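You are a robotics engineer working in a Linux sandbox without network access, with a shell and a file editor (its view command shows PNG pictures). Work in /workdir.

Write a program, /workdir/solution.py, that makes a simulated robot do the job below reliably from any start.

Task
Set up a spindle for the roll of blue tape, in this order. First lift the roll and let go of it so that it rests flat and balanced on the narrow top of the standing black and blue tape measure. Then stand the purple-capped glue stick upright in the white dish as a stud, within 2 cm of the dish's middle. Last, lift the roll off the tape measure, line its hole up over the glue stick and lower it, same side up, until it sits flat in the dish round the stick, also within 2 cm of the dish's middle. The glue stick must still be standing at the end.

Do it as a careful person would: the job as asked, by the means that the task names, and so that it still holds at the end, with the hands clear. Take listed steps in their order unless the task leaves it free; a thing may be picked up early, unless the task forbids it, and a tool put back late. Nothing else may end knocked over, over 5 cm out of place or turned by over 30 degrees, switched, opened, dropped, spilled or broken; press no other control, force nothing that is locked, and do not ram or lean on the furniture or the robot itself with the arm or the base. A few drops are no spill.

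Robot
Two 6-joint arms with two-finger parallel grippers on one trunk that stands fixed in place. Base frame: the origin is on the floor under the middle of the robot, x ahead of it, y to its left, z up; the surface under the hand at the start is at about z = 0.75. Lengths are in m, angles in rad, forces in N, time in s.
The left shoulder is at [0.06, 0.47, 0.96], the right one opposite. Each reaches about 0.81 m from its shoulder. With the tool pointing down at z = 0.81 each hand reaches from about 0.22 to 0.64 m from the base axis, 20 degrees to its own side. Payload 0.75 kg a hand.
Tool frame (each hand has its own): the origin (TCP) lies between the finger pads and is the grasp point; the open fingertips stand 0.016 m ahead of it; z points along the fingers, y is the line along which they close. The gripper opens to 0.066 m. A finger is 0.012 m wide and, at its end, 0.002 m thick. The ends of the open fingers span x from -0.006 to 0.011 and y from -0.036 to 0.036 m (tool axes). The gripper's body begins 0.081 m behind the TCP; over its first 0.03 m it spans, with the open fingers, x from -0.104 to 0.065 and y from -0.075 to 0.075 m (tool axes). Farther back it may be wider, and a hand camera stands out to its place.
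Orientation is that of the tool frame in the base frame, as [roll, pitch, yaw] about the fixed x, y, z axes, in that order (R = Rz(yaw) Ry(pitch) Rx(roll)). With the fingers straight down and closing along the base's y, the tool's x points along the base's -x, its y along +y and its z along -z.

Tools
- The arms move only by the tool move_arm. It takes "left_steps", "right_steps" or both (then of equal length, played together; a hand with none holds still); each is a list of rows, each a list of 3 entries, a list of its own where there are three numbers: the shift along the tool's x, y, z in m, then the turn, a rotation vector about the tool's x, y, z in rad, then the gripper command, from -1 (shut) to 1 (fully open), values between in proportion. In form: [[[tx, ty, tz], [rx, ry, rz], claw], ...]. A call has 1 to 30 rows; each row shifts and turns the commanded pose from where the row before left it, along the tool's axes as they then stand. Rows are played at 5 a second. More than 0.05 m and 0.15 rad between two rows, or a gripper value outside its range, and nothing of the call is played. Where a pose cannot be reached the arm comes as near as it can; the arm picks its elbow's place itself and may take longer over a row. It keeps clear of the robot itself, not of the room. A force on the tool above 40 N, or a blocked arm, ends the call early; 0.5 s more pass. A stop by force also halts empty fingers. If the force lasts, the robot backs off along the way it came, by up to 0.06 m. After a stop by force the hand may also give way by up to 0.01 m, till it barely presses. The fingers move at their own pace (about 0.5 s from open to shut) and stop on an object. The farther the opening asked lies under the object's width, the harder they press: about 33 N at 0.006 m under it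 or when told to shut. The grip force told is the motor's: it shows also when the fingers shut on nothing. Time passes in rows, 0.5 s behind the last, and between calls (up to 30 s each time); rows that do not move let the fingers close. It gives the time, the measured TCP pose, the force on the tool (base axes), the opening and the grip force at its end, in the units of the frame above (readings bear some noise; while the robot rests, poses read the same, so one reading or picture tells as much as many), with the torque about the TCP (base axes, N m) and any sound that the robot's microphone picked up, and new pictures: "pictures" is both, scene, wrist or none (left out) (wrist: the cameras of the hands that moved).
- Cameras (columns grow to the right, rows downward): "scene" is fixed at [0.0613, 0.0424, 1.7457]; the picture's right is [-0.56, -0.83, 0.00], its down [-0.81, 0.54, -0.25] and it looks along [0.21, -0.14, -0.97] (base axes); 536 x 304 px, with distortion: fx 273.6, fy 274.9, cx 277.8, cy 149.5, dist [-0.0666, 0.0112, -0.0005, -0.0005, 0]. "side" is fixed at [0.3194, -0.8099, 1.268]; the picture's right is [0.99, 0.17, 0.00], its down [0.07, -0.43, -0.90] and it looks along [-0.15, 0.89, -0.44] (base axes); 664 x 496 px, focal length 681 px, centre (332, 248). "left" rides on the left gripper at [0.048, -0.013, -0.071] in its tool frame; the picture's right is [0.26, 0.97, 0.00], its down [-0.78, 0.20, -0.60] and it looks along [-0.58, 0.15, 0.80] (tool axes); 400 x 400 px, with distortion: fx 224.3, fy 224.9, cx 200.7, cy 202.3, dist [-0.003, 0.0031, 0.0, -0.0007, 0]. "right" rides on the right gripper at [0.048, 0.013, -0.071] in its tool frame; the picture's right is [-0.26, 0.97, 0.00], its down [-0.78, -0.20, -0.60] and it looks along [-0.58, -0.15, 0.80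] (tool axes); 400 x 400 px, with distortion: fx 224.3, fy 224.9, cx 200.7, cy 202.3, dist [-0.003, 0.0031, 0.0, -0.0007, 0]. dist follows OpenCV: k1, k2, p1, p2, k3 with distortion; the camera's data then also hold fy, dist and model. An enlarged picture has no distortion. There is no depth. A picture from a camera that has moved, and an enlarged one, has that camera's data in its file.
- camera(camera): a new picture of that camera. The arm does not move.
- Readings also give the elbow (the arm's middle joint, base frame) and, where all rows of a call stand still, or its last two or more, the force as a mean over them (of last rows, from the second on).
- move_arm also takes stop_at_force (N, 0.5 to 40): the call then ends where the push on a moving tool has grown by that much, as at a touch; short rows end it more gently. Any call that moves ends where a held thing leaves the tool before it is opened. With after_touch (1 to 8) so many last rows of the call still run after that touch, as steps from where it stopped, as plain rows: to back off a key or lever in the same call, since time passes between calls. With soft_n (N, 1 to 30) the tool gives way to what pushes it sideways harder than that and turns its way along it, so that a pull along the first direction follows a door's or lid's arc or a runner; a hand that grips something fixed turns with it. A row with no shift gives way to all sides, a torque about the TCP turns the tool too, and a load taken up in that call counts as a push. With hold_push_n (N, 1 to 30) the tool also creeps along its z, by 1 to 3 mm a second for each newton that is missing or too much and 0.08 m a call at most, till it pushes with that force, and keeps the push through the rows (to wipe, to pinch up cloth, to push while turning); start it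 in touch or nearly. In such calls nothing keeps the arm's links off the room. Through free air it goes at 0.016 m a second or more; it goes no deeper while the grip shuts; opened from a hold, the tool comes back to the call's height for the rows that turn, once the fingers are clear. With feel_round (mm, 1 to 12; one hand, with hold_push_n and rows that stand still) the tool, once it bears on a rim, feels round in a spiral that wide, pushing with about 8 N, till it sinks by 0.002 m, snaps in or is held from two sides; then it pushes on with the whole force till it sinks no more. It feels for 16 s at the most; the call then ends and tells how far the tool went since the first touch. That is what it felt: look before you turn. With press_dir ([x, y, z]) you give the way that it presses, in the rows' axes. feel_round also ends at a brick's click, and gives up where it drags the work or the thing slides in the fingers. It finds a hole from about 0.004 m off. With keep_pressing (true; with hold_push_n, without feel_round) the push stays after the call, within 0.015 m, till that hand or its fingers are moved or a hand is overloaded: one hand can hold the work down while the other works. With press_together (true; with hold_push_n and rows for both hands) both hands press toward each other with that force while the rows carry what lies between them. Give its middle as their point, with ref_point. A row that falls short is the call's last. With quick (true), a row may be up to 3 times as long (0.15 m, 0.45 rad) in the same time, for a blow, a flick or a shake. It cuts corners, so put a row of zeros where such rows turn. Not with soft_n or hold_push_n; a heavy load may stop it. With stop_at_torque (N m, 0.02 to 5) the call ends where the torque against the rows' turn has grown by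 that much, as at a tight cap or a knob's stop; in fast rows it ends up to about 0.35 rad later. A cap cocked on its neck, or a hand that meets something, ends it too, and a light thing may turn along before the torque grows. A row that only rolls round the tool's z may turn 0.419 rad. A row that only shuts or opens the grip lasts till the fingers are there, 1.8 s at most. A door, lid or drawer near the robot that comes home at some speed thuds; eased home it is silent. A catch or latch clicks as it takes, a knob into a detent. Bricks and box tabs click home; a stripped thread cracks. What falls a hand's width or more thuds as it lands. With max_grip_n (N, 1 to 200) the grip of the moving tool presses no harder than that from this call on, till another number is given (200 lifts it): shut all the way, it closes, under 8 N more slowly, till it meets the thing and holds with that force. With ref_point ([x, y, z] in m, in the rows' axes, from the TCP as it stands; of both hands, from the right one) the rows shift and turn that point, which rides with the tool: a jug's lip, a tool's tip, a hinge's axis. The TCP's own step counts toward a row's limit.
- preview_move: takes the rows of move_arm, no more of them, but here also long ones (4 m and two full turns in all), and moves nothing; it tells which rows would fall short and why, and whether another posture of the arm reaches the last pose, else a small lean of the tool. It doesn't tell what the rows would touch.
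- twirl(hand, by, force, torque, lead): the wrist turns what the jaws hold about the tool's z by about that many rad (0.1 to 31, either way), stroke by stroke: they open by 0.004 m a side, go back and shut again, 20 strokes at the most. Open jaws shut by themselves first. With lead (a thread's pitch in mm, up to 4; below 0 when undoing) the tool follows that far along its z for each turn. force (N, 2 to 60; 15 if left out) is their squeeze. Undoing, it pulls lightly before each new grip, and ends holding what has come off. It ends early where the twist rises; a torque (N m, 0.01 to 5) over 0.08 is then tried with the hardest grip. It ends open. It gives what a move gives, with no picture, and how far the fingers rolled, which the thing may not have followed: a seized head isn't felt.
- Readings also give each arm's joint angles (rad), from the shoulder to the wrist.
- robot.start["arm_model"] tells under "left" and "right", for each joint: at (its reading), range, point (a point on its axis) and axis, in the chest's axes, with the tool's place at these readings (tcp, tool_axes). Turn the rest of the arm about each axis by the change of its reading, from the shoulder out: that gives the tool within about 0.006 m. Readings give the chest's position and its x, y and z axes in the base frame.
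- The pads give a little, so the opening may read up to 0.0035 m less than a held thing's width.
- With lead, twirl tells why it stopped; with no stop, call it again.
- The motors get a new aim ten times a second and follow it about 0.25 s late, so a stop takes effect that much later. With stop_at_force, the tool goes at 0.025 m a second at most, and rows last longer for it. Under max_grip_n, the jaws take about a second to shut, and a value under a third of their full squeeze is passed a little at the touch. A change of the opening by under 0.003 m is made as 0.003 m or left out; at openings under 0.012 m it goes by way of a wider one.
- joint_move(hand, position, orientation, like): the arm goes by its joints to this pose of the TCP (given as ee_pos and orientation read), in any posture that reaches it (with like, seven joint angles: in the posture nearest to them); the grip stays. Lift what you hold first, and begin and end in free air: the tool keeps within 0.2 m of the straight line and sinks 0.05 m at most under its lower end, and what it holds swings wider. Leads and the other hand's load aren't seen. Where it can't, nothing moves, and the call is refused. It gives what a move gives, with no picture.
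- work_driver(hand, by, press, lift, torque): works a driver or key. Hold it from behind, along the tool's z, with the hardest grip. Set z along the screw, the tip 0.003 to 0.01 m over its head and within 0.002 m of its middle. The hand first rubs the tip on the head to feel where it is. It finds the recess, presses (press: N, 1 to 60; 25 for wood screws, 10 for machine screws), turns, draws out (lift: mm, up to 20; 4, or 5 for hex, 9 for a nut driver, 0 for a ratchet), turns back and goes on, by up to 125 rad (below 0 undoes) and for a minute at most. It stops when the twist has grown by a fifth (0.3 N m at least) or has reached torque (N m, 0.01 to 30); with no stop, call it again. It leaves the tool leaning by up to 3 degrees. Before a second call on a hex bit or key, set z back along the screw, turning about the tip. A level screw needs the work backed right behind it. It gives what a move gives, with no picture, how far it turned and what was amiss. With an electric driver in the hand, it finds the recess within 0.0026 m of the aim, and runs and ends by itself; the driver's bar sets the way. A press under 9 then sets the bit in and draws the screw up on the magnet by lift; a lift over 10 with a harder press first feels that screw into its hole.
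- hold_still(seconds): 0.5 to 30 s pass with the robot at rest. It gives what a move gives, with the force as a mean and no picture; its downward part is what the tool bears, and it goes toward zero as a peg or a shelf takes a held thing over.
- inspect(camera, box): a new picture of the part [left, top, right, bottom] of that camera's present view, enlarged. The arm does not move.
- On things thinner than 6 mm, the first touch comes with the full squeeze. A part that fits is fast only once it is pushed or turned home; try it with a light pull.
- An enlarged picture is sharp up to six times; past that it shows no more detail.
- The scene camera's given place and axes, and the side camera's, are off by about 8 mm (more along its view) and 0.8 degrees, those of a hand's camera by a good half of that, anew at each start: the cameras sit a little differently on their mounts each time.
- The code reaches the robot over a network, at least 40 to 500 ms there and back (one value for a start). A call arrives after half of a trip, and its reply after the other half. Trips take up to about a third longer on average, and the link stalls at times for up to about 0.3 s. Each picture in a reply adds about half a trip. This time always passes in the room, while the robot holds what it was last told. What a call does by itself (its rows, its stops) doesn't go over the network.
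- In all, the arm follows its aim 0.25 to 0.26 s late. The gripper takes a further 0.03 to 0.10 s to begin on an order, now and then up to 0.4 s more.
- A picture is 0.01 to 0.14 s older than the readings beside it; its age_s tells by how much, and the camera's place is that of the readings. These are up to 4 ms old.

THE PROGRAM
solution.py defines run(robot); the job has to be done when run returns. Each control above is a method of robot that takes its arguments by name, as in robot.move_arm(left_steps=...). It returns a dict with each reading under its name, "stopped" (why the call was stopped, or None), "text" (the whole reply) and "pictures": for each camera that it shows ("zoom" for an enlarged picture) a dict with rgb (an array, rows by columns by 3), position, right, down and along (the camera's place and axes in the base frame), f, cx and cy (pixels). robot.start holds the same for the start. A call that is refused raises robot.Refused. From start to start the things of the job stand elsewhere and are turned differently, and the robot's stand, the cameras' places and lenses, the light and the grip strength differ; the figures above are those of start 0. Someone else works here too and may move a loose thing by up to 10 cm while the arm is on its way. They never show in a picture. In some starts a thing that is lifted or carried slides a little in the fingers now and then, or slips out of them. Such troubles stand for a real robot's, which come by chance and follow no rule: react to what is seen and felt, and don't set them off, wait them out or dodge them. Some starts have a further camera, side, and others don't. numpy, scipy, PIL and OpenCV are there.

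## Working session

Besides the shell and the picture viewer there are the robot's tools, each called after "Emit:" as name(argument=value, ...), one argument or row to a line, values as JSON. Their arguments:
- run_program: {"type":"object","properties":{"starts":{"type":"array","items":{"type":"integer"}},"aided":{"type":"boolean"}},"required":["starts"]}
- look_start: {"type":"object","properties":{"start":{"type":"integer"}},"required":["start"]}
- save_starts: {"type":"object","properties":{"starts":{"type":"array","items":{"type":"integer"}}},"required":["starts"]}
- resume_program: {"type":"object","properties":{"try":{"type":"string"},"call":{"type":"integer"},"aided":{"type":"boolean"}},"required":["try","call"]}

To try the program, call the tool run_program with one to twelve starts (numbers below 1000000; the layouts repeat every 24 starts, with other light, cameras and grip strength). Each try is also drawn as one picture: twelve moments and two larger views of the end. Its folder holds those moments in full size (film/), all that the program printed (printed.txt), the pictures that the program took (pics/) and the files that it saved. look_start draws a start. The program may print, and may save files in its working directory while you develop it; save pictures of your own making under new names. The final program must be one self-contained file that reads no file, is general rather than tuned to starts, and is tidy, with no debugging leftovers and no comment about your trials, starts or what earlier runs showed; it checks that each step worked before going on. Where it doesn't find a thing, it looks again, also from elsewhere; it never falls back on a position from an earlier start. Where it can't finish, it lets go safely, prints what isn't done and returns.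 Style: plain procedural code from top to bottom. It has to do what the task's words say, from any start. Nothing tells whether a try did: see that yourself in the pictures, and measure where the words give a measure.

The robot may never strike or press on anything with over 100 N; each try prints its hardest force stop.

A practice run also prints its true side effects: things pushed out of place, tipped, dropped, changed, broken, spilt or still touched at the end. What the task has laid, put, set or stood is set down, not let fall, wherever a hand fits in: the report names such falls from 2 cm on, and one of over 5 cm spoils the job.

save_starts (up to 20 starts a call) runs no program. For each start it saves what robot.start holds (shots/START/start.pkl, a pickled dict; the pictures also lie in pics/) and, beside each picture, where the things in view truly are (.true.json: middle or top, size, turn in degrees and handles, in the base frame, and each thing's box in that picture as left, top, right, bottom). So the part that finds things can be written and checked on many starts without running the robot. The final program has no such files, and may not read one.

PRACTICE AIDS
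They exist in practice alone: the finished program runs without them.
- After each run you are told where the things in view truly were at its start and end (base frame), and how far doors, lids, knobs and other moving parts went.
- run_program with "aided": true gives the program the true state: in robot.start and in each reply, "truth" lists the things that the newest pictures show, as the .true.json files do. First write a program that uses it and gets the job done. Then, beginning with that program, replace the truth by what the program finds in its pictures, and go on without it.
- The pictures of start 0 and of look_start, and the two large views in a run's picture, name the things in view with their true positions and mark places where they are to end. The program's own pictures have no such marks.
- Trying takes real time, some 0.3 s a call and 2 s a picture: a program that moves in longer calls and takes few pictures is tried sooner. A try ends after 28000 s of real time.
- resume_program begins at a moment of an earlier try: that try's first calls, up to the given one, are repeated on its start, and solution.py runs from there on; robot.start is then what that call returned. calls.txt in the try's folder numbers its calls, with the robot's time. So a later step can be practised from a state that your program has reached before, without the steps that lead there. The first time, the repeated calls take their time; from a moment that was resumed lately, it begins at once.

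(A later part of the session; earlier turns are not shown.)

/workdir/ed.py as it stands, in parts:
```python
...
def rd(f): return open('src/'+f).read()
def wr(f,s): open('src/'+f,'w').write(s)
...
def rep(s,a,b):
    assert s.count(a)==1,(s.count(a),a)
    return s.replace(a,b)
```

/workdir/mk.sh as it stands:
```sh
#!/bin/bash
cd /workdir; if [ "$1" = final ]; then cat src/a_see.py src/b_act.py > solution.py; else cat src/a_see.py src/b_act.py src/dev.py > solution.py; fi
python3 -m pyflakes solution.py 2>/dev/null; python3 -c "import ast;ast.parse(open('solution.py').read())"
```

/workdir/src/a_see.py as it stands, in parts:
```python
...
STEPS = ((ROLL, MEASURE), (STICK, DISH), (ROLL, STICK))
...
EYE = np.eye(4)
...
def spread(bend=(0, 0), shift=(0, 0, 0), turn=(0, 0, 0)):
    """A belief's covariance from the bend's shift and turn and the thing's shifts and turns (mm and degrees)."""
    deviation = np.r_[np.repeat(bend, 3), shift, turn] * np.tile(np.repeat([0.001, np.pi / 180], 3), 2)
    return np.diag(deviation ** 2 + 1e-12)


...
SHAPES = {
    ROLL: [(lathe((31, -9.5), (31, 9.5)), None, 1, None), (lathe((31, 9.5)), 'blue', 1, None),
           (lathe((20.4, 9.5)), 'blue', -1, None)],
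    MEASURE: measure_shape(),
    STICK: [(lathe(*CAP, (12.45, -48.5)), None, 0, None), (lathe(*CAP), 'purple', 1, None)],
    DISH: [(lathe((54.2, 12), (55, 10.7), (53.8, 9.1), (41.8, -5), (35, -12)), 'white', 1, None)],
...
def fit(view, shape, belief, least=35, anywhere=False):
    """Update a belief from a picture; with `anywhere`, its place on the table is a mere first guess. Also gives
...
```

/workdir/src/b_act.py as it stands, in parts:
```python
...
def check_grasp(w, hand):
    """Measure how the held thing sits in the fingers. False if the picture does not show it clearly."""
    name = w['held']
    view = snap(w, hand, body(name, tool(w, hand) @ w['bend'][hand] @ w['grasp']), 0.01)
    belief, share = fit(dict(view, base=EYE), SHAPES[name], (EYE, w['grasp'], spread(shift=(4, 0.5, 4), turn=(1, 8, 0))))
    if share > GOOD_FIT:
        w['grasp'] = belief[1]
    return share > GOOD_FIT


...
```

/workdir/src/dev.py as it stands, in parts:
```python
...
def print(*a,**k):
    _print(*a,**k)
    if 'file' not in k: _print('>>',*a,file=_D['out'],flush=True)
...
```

```bash
cd /workdir && sed -n 420,670p src/b_act.py; cat src/dev.py; cat sumup.py; cat ed.py; cat lg.sh
```

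```text
# ---------------------------------------------------------------- handling

def sink(w, hand, goal, height):
    """Go down through free air to this height over the goal."""
    for _ in range(12):
        left = height_over(w, hand, goal) - height
        if left < 0.003:
            return
        if norm(move(w, hand, raised(goal, height + max(0, left - 0.02)), pace=0.01)) > 0.03:
            break
    raise RuntimeError(f'the {hand} arm does not get where it should')


def line_up(w, hand, goal, entry):
    """Sink in short steps till the hand is right over the goal, staying above the height `entry`."""
    for _ in range(10):
        miss = (goal - tool(w, hand))[:2, 3]
        if norm(miss) < 0.0015 and abs(miss @ goal[:2, 1]) < 0.0006:
            return
        if height_over(w, hand, goal) < entry + 0.004:
            break
        creep(w, hand, goal, 0.0015, pull=0.8)
    if norm(miss) > 0.003 or abs(miss @ goal[:2, 1]) > 0.0013:
        raise RuntimeError('the hand does not line up')


def lower(w, hand, goal, height, pull):
    """Creep down to this height over the goal, in ever shorter steps. False if the hand meets something before."""
    aim = height_over(w, hand, goal)
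    while (now := height_over(w, hand, goal)) > height + 0.0007:
        drop = min(now - height, 0.012 if now > 0.018 else 0.0035 if abs(now) > 0.005 else 0.002)
        aim -= drop
        if aim < now - 0.045 or not creep(w, hand, goal, drop, pull):
            return False
    return True


def approach(w, name, target):
    """Bring the best hand for the carry over a thing, wherever it now lies. Gives hand, grasp and belief."""
    for _ in range(3):
        expected = w['pose'][name]
        cost, hand, grasp = best_plan(w, name, target)
        if cost > 3:
            cost, hand, grasp = best_plan(w, name, relay_spot(w, name))
        _p(f'>> {name} by {hand} cost {cost:.2f} lean {180 - tilt(grasp):.0f}')
        park_others(w, hand)
        heading = best_heading(w, hand, name, grasp, expected)[1]
        travel(w, hand, raised(tool_for(expected, heading, grasp), 0.125))
        belief = locate(w, hand, name)
        if not belief:
            break
        if apart(belief[1], expected) < 0.035 and belief[1][:3, 2] @ expected[:3, 2] > 0.8:
            return hand, grasp, belief
    raise RuntimeError(f'the {name} is not where it was')


def take(w, hand, name, grasp, heading, belief):
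    """Go down round a thing, watching it, and shut the fingers. Gives how it sits in them."""
    entry = 0.055 if name == STICK and not fallen(belief[1]) else 0.016

    def goal():
        return tool_for(w['pose'][name], heading, grasp) @ inv(w['bend'][hand])

    for height in (0.04, 0.018):
        sink(w, hand, goal(), entry + height)
        belief, sighted = follow(w, hand, name, belief)
        if not sighted:
            raise RuntimeError(f'the {name} is not where it was')
    line_up(w, hand, goal(), entry)
    if not lower(w, hand, goal(), 0, pull=0.3) and height_over(w, hand, goal()) > 0.004:
        raise RuntimeError(f'the fingers do not pass the {name}')
    if abs(set_claw(w, hand, -1) - WIDTH[name]) > 0.008:
        raise RuntimeError(f'the {name} is not in the fingers')
    return inv(tool(w, hand) @ belief[0]) @ belief[1]


def pick(w, name, target):
    """Lift a thing. The first time that the roll is taken off the table tells which side of it belongs up."""
    hand, grasp, belief = approach(w, name, target)
    if name == ROLL and belief[1][2, 3] < MEASURE_TOP:
        winding = read_winding(w, hand)
        w['winding'] = w['winding'] or winding
        w['overturned'] = [ROLL] if winding * w['winding'] < 0 else []
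        hand, grasp, belief = approach(w, name, target)
    heading = best_heading(w, hand, name, grasp, belief[1])[1]
    w.update(grasp=take(w, hand, name, grasp, heading, belief), held=name, hand=hand)
    check_grasp(w, hand)
    rise(w, hand)
    check_grasp(w, hand)


def turn_over(w):
    """Roll the forearm and hold the roll up from below, so that the other hand takes it crosswise by its other face."""
    giver = w['hand']
    taker, side = ('right', -1) if giver == 'left' else ('left', 1)
    heading, across, grasp = side * np.radians(35), -side * np.radians(55), planned_grasp(ROLL, np.radians(25))
    way = []
    for share in np.linspace(0, 1, 5):
        pose = frame(turn=-side * share * np.pi * frame(turn=heading * UP)[:3, 0]) @ tool_for(EYE, heading, w['grasp'])
        way.append(frame((0.25, 0.04 * side, 1.13 - 0.2 * share) - wrist(pose)) @ pose)
    travel(w, giver, way[0])
    try:
        for pose in way[1:] + way[-1:]:
            move(w, giver, pose)
        pose = tool(w, giver) @ w['grasp'] @ frame(turn=(np.pi, 0, 0))
        if tilt(pose) > 8:
            raise RuntimeError(f'the {giver} hand does not turn the roll over')
        travel(w, taker, viewpoint(w, taker, raised(tool_for(pose, across, grasp), 0.11), pose[:3, 3], (0, -0.3)))
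        w['looked from'] = tool(w, taker)
        belief, sighted = follow(w, taker, ROLL, (EYE, pose, spread((8, 2.5), (15, 15, 6), (3, 3, 0))), 0.04)
        if not sighted:
            raise RuntimeError(f'the {taker} hand does not see the roll')
        grasp = take(w, taker, ROLL, grasp, across, belief)
        let_go(w, giver)
        w.update(grasp=grasp, held=ROLL, hand=taker)
    finally:
        if not holding(w, taker):
            set_claw(w, taker, 1)
        move(w, taker, raised(tool(w, taker), 0.05))
        park_others(w, giver)
        for pose in way[-2::-1]:
            move(w, giver, pose)
    park_others(w, taker)


def size_up(w, hand, base, above):
    """Measure the base past the load, from both sides of the pose above it. Gives a belief."""
    expected, belief = w['pose'][base], None
    across, up = (0.2, 0.4) if base == DISH else (0.55, 0.55)
    for side, height in ((-1, 0.05), (1, 0), (-1, 0), (1, 0.1), (-1, 0)):
        sight = carried(w['pose'][base], SHAPES[base][1 if base == STICK else 0][0]).mean(0)
        travel(w, hand, viewpoint(w, hand, raised(safe_level(w, hand, above), height), sight, (side * across, -up)))
        if belief:
            belief, sighted = follow(w, hand, base, belief)
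            if sighted:
                return belief
        check_grasp(w, hand)
        belief = locate(w, hand, base) or belief
        if belief and (apart(belief[1], expected) > 0.06 or fallen(belief[1])):
            break
    raise RuntimeError(f'the {base} is not where it was')


def put(w, base):
    """Set the held thing down on its base, or with no base on a relay spot."""
    name, hand = w['held'], w['hand']
    place = seat(w, name, base) if base else relay_spot(w, name)
    heading = best_heading(w, hand, name, w['grasp'], place)[1]
    entry = 2 * HALF_HEIGHT[STICK] if base == STICK else 0.002

    def goal():
        return tool_for(seat(w, name, base) if base else place, heading, w['grasp']) @ inv(w['bend'][hand])

    belief = size_up(w, hand, base, raised(goal(), entry + 0.06)) if base else None
    travel(w, hand, raised(goal(), entry + 0.06))
    sighted = not base
    for height in (0.05, 0.035, 0.022, 0.012):
        sink(w, hand, goal(), entry + height)
        check_grasp(w, hand)
        if base:
            belief, in_sight = follow(w, hand, base, belief)
            sighted = in_sight or (sighted and base == STICK)
    if not sighted:
        raise RuntimeError(f'the {base} is not where it was')
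    if base:
        line_up(w, hand, goal(), entry)
    if base == MEASURE and lower(w, hand, goal(), 0.006, pull=0.7):
        belief = follow(w, hand, base, belief)[0]
    last = 0.001 if base else -0.012
    if base == STICK:
        last = max(last, 2 * HALF_HEIGHT[STICK] - HALF_HEIGHT[ROLL] - STICK_ROOM - w['grasp'][2, 3])
    touched = not lower(w, hand, goal(), last, pull=0.6)
    if not (base or touched) or height_over(w, hand, goal()) > 0.011:
        raise RuntimeError(f'the {name} does not come to rest where it should')
    if touched:
        creep(w, hand, goal(), -0.004, pull=0)
    for _ in range(6):
        if base == MEASURE and apart(goal(), tool(w, hand)) > 0.0007:
            creep(w, hand, goal(), 0, pull=0.7)
    _p(f'>> touch {touched} at {1000 * height_over(w, hand, goal()):.1f}')
    w['pose'][name] = tool(w, hand) @ w['bend'][hand] @ w['grasp']
    let_go(w, hand)
    rise(w, hand)
    confirm(w, hand, {DISH: (STICK, DISH), STICK: (STICK, ROLL, DISH)}.get(base, (name,)), w['pose'][name])
    _p(f">> {name} put on {base}: off {1000 * (w['pose'][name] - (seat(w, name, base) if base else place))[:3, 3]} mm, tilt {tilt(w['pose'][name]):.1f}")


def transfer(w, name, base):
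    """Carry a thing to its base, or to a relay spot if the hand does not reach there. True if it is on its base.
    A thing that rests only a little askew is set down afresh once."""
    if w['held'] is None:
        pick(w, name, seat(w, name, base))
        if name in w['overturned']:
            turn_over(w)
    ready = w['held'] == name and name not in w['overturned'] and tilt(w['grasp']) > 135
    put(w, base if ready and best_heading(w, w['hand'], name, w['grasp'], seat(w, name, base))[0] < 3 else None)
    if not in_place(w, name, base, 0.008 if base == DISH else 0.012):
        return False
    if tilt(w['pose'][name]) > 4.5 and base not in w['set afresh']:
        w['set afresh'].add(base)
        return False
    return base != STICK or in_place(w, name, DISH, 0.016)


def attempt(w, action, *arguments):
    """Do something that may go wrong. Gives its result, or None after saying what went wrong."""
    try:
        return action(w, *arguments)
    except (RuntimeError, w['robot'].Refused) as trouble:
        print(f'Setback: {trouble}.')
        for hand in SHOULDER:
            if w['claw'][hand] < 1 and not holding(w, hand):
                set_claw(w, hand, 1)


def work(w):
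    """Look at the table and go on with the first step that is still open. True once none is left."""
    for hand in SHOULDER:
        if hand not in w['bend']:
            calibrate(w, hand)
    survey(w)
    if progress(w) < w['done']:
        print('DEMOTED', w['done'], progress(w))
    w['done'] = min(w['done'], progress(w))
    if w['done'] == len(STEPS):
        return True
    w['done'] += transfer(w, *STEPS[w['done']])
    return False


def run(robot):
    w = dict(robot=robot, reading=robot.start, claw=dict.fromkeys(SHOULDER, 1), bend={}, pose={}, held=None,
             friction=[6.0], winding=0, overturned=[], done=0)
    w['set afresh'] = set()
    w['given mount'] = {hand: inv(tool(w, hand)) @ camera_pose(robot.start['pictures'][hand]) for hand in SHOULDER}
    w['mount'] = dict(w['given mount'])
    for _ in range(18):
        if attempt(w, work):
            print('The spindle is set up.')
            return
    for _ in range(3):
        if w['held']:
            attempt(w, put, None)
    attempt(w, park_others)
    for name, base in STEPS[w['done']:]:
        print(f'Not done: putting the {name} on the {base}.')


# ======================= development wrapper (not part of the final program)
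import pickle as _pk, traceback as _tb, sys as _sys, time as _time
np.set_printoptions(precision=1, suppress=True, linewidth=200)
_TN={ROLL:'insulating tape',MEASURE:'tape measure',STICK:'glue stick',DISH:'trinket dish'}
_D=dict(truth={},log=[],n=0,out=open('dev.txt','w'),calls=0,w=None)
def _p(*a): print(*a,file=_D['out'],flush=True)
_print=print
def print(*a,**k):
    _print(*a,**k)
    if 'file' not in k: _print('>>',*a,file=_D['out'],flush=True)
class _Spy:
    def __init__(s,r): s.r=r; s.start=r.start; s.Refused=r.Refused; s.note(r.start)
    def note(s,o):
        t=o.get('truth')
        if isinstance(t,dict): t=t.get('things')
        for x in t or []: _D['truth'][x['name']]=dict(x,call=_D['calls'])
    def __getattr__(s,k):
        def f(**a):
            _D['calls']+=1
            o=getattr(s.r,k)(**a); s.note(o)
            if o.get('stopped'): _p('   STOPPED',o['stopped'],'|',o['text'][:200].replace('\n',' '))
            elif 'sound' in o.get('text','').lower(): _p('   SOUND',[l for l in o['text'].split('\n') if 'sound' in l.lower()])
            return o
        return f
def _tr(name):
    t=_D['truth'].get(_TN.get(name))
    return '' if not t else f"T[{t['call']}] {np.array(t['centre'])*1e3} tilt {t.get('tilt')} yaw {t.get('yaw')}"
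def _rv(T): return np.degrees(Rotation.from_matrix(T[:3,:3]).as_rotvec())
_fit=fit
def _draw(view,shape,b,label):
    im=(255*(view['rgb'][...,::-1]/255)**.7).astype(np.uint8).copy()
    im[view['free']==0]=(im[view['free']==0]*.7+(40,0,0)).astype(np.uint8)
    seen=to_camera(view,b[0])@b[1];mm=.001*view['f']/max(seen[2,3],.05)
    try:
        sp,n,e=match_outlines(view,shape,seen,max(3,.5*mm),1.5*mm);u=project(view,carried(seen,sp));r=((u-e)*n).sum(1)
        for a,x in zip(u,r): cv2.circle(im,tuple(np.round(a).astype(int).tolist()),1,(0,255,0) if abs(x)<.3*mm+.5 else (0,0,255),-1)
    except Exception as ex: label+=' ERR'
    cv2.putText(im,label,(3,14),0,.5,(0,255,255),1);return im
def _note(view,shape,belief,b,q,who):
    name=next((n for n in SHAPES if SHAPES[n] is shape),STICK if shape is FALLEN_STICK else 'other');k=_D['n'];_D['n']+=1
    cv2.imwrite(f'd{k:03}.jpg',_draw(view,shape,b,f'{k} {who} {name} {q:.2f}'))
    _D['log'].append(dict(k=k,who=who,name=name,shape=shape if name=='other' or shape is FALLEN_STICK else None,view=dict(view,rgb=view['rgb'].astype(np.uint8)),prior=belief,post=b,share=q,truth=dict(_D['truth']),call=_D['calls']))
    rel=inv(view['base']@b[0])@b[1];rel0=inv(view['base']@belief[0])@belief[1]
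    _p(f"  fit{k} c{_D['calls']} {who} {name} q={q:.2f} pose {b[1][:3,3]*1e3} tilt {tilt(b[1]):.1f} rel {rel[:3,3]*1e3} d {(rel-rel0)[:3,3]*1e3} bend {b[0][:3,3]*1e3} {_rv(b[0])} {_tr(name)}")
def fit(view,shape,belief,*a,**k):
    b,q=_fit(view,shape,belief,*a,**k);who=_sys._getframe(1).f_code.co_name
    _note(view,shape,belief,b,q,who)
    return b,q
_move=move
def move(w,hand,goal,*a,**k):
    _D['w']=w;r=_move(w,hand,goal,*a,**k);T=tool(w,hand);o=goal[:2,3]-SHOULDER[hand][:2];H=frame(turn=np.arctan2(o[1],o[0])*UP)[:3,:3]
    fr=_sys._getframe(1);who=fr.f_code.co_name
    if who=='creep': who=fr.f_back.f_code.co_name;short=T[2,3]-goal[2,3];goal=fr.f_locals['goal'];who+=f' short {short*1e3:.1f}'
    _p(f"c{_D['calls']} t{w['reading']['clock']:.0f} {who} {hand[0]} at {T[:3,3]*1e3} err {H.T@(T[:3,3]-goal[:3,3])*1e3} rot {H.T@_rv(T@inv(goal))} gap {w['reading'][hand+'_finger_gap']*1e3:.1f} F {H.T@w['reading'][hand+'_wrist_force']}")
    if _WATCH and w['held'] and who.startswith(('lower','put')) and T[2,3]-goal[2,3]<.004:
        v=snap(w,hand);t=_D['truth'].get(_TN[w['held']]);e=(tool(w,hand)@w['bend'][hand]@w['grasp'])[:3,3]
        _D.setdefault('watch',[]).append(dict(view=dict(v,rgb=v['rgb'].astype(np.uint8)),bend=w['bend'][hand],grasp=w['grasp'],pose=dict(w['pose']),truth=dict(_D['truth']),call=_D['calls'],held=w['held'],height=T[2,3]-goal[2,3]))
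        _p('      W',w['held'],'est',e*1e3,' '.join(n[:4]+str(np.array(_D['truth'][_TN[n]]['centre'])*1e3)+str(_D['truth'][_TN[n]].get('tilt')) for n in SHAPES if _TN[n] in _D['truth'] and _D['truth'][_TN[n]]['call']==_D['calls']))
    return r
_WATCH=False
_run=run
def run(robot):
    t0=_time.process_time()
    try: _run(_Spy(robot))
    except Exception:
        _print('EXC',_tb.format_exc().strip().split('\n')[-1],[f.name for f in _tb.extract_tb(_sys.exc_info()[2])][2:]);_p(_tb.format_exc())
    finally:
        _pk.dump(_D['log'],open('fits.pkl','wb'));_pk.dump(_D.get('watch',[]),open('watch.pkl','wb'));_print('calls',_D['calls'],'fits',_D['n'],'cpu',round(_time.process_time()-t0))
import sys,glob,re
for f in sorted(glob.glob(sys.argv[1]+'/dev.txt')):
    t=open(f).read();o=[]
    for l in t.split('\n'):
        if 'left the tool' in l: o.append('SLIP')
        if not l.startswith('>>'): continue
        if m:=re.match(r'>> (\w).* by (\w)\w+ cost (\S+) lean (\d+)',l): o.append(f'| {m[1]}{m[2].upper()}{m[4]}')
        elif m:=re.match(r'>> touch (\w)\w+ at (\S+)',l): o.append(m[1]+m[2])
        elif m:=re.match(r'>> .* put on (\w).*off \[(.*)\] mm, tilt (\S+)',l):
            v=[float(x) for x in m[2].split()];o.append(f'{m[1]}:{(v[0]**2+v[1]**2)**.5:.1f}mm/{m[3]}')
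        elif 'spindle' not in l: o.append('['+l[3:].replace('Setback: ','')+']')
    print(f.split('/')[1],' '.join(o))
import re
def rd(f): return open('src/'+f).read()
def wr(f,s): open('src/'+f,'w').write(s)
def setfn(s,name,new):
    """replace top-level function"""
    m=re.search(r'^def '+name+r'\(.*?(?=^\S|\Z)',s,flags=re.S|re.M)
    i=s.index('def '+name+'(');
    m=re.compile(r'\n\n\n(?=\S)|\n\Z').search(s,i)
    return s[:i]+new.strip('\n')+s[m.start():] if new else s[:i]+s[m.end():]
def rep(s,a,b):
    assert s.count(a)==1,(s.count(a),a)
    return s.replace(a,b)
#!/bin/bash
# lg.sh run pattern before after [nth]
n=$(grep -n -- "$2" runs/$1/dev.txt | sed -n "${5:-1}p" | cut -d: -f1)
a=$((n-$3)); [ $a -lt 1 ] && a=1
sed -n "${a},$((n+$4))p" runs/$1/dev.txt | sed -e 's/ bend \[[^]]*\] \[[^]]*\]//' -e 's/ rel \[[^]]*\]//' -e 's/  */ /g' -e 's/\[ /[/g' | cut -c1-190
```

```bash
cd /workdir && cp src/a_see.py src/a_see.v4 && cp src/b_act.py src/b_act.v4 && python3 - <<'E'
exec(open('ed.py').read())
s=rd('b_act.py')
s=rep(s,"except (RuntimeError, w['robot'].Refused) as trouble:","except (RuntimeError, ValueError, cv2.error, w['robot'].Refused) as trouble:")
s=rep(s,"""    for name, base in STEPS[w['done']:]:
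        print(f'Not done: putting the {name} on the {base}.')
""","""    left = [f'putting the {name} on the {base}' for name, base in STEPS[w['done']:]]
    print(f"Not done: {', '.join(left + ['the last look at the spindle'])}.")
""")
s=rep(s,"""    belief, share = fit(dict(view, base=EYE), SHAPES[name], (EYE, w['grasp'], spread(shift=(4, 0.5, 4), turn=(1, 8, 0))))
""","""    slide = spread(shift=(4, 0.5, 4), turn=(1, 8, 0))
    belief, share = fit(dict(view, base=EYE), SHAPES[name], (EYE, w['grasp'], slide))
""")
wr('b_act.py',s)
E
./mk.sh; awk 'length>120{print FILENAME": "FNR}' src/a_see.py src/b_act.py
```

```text
src/b_act.py: 606
```

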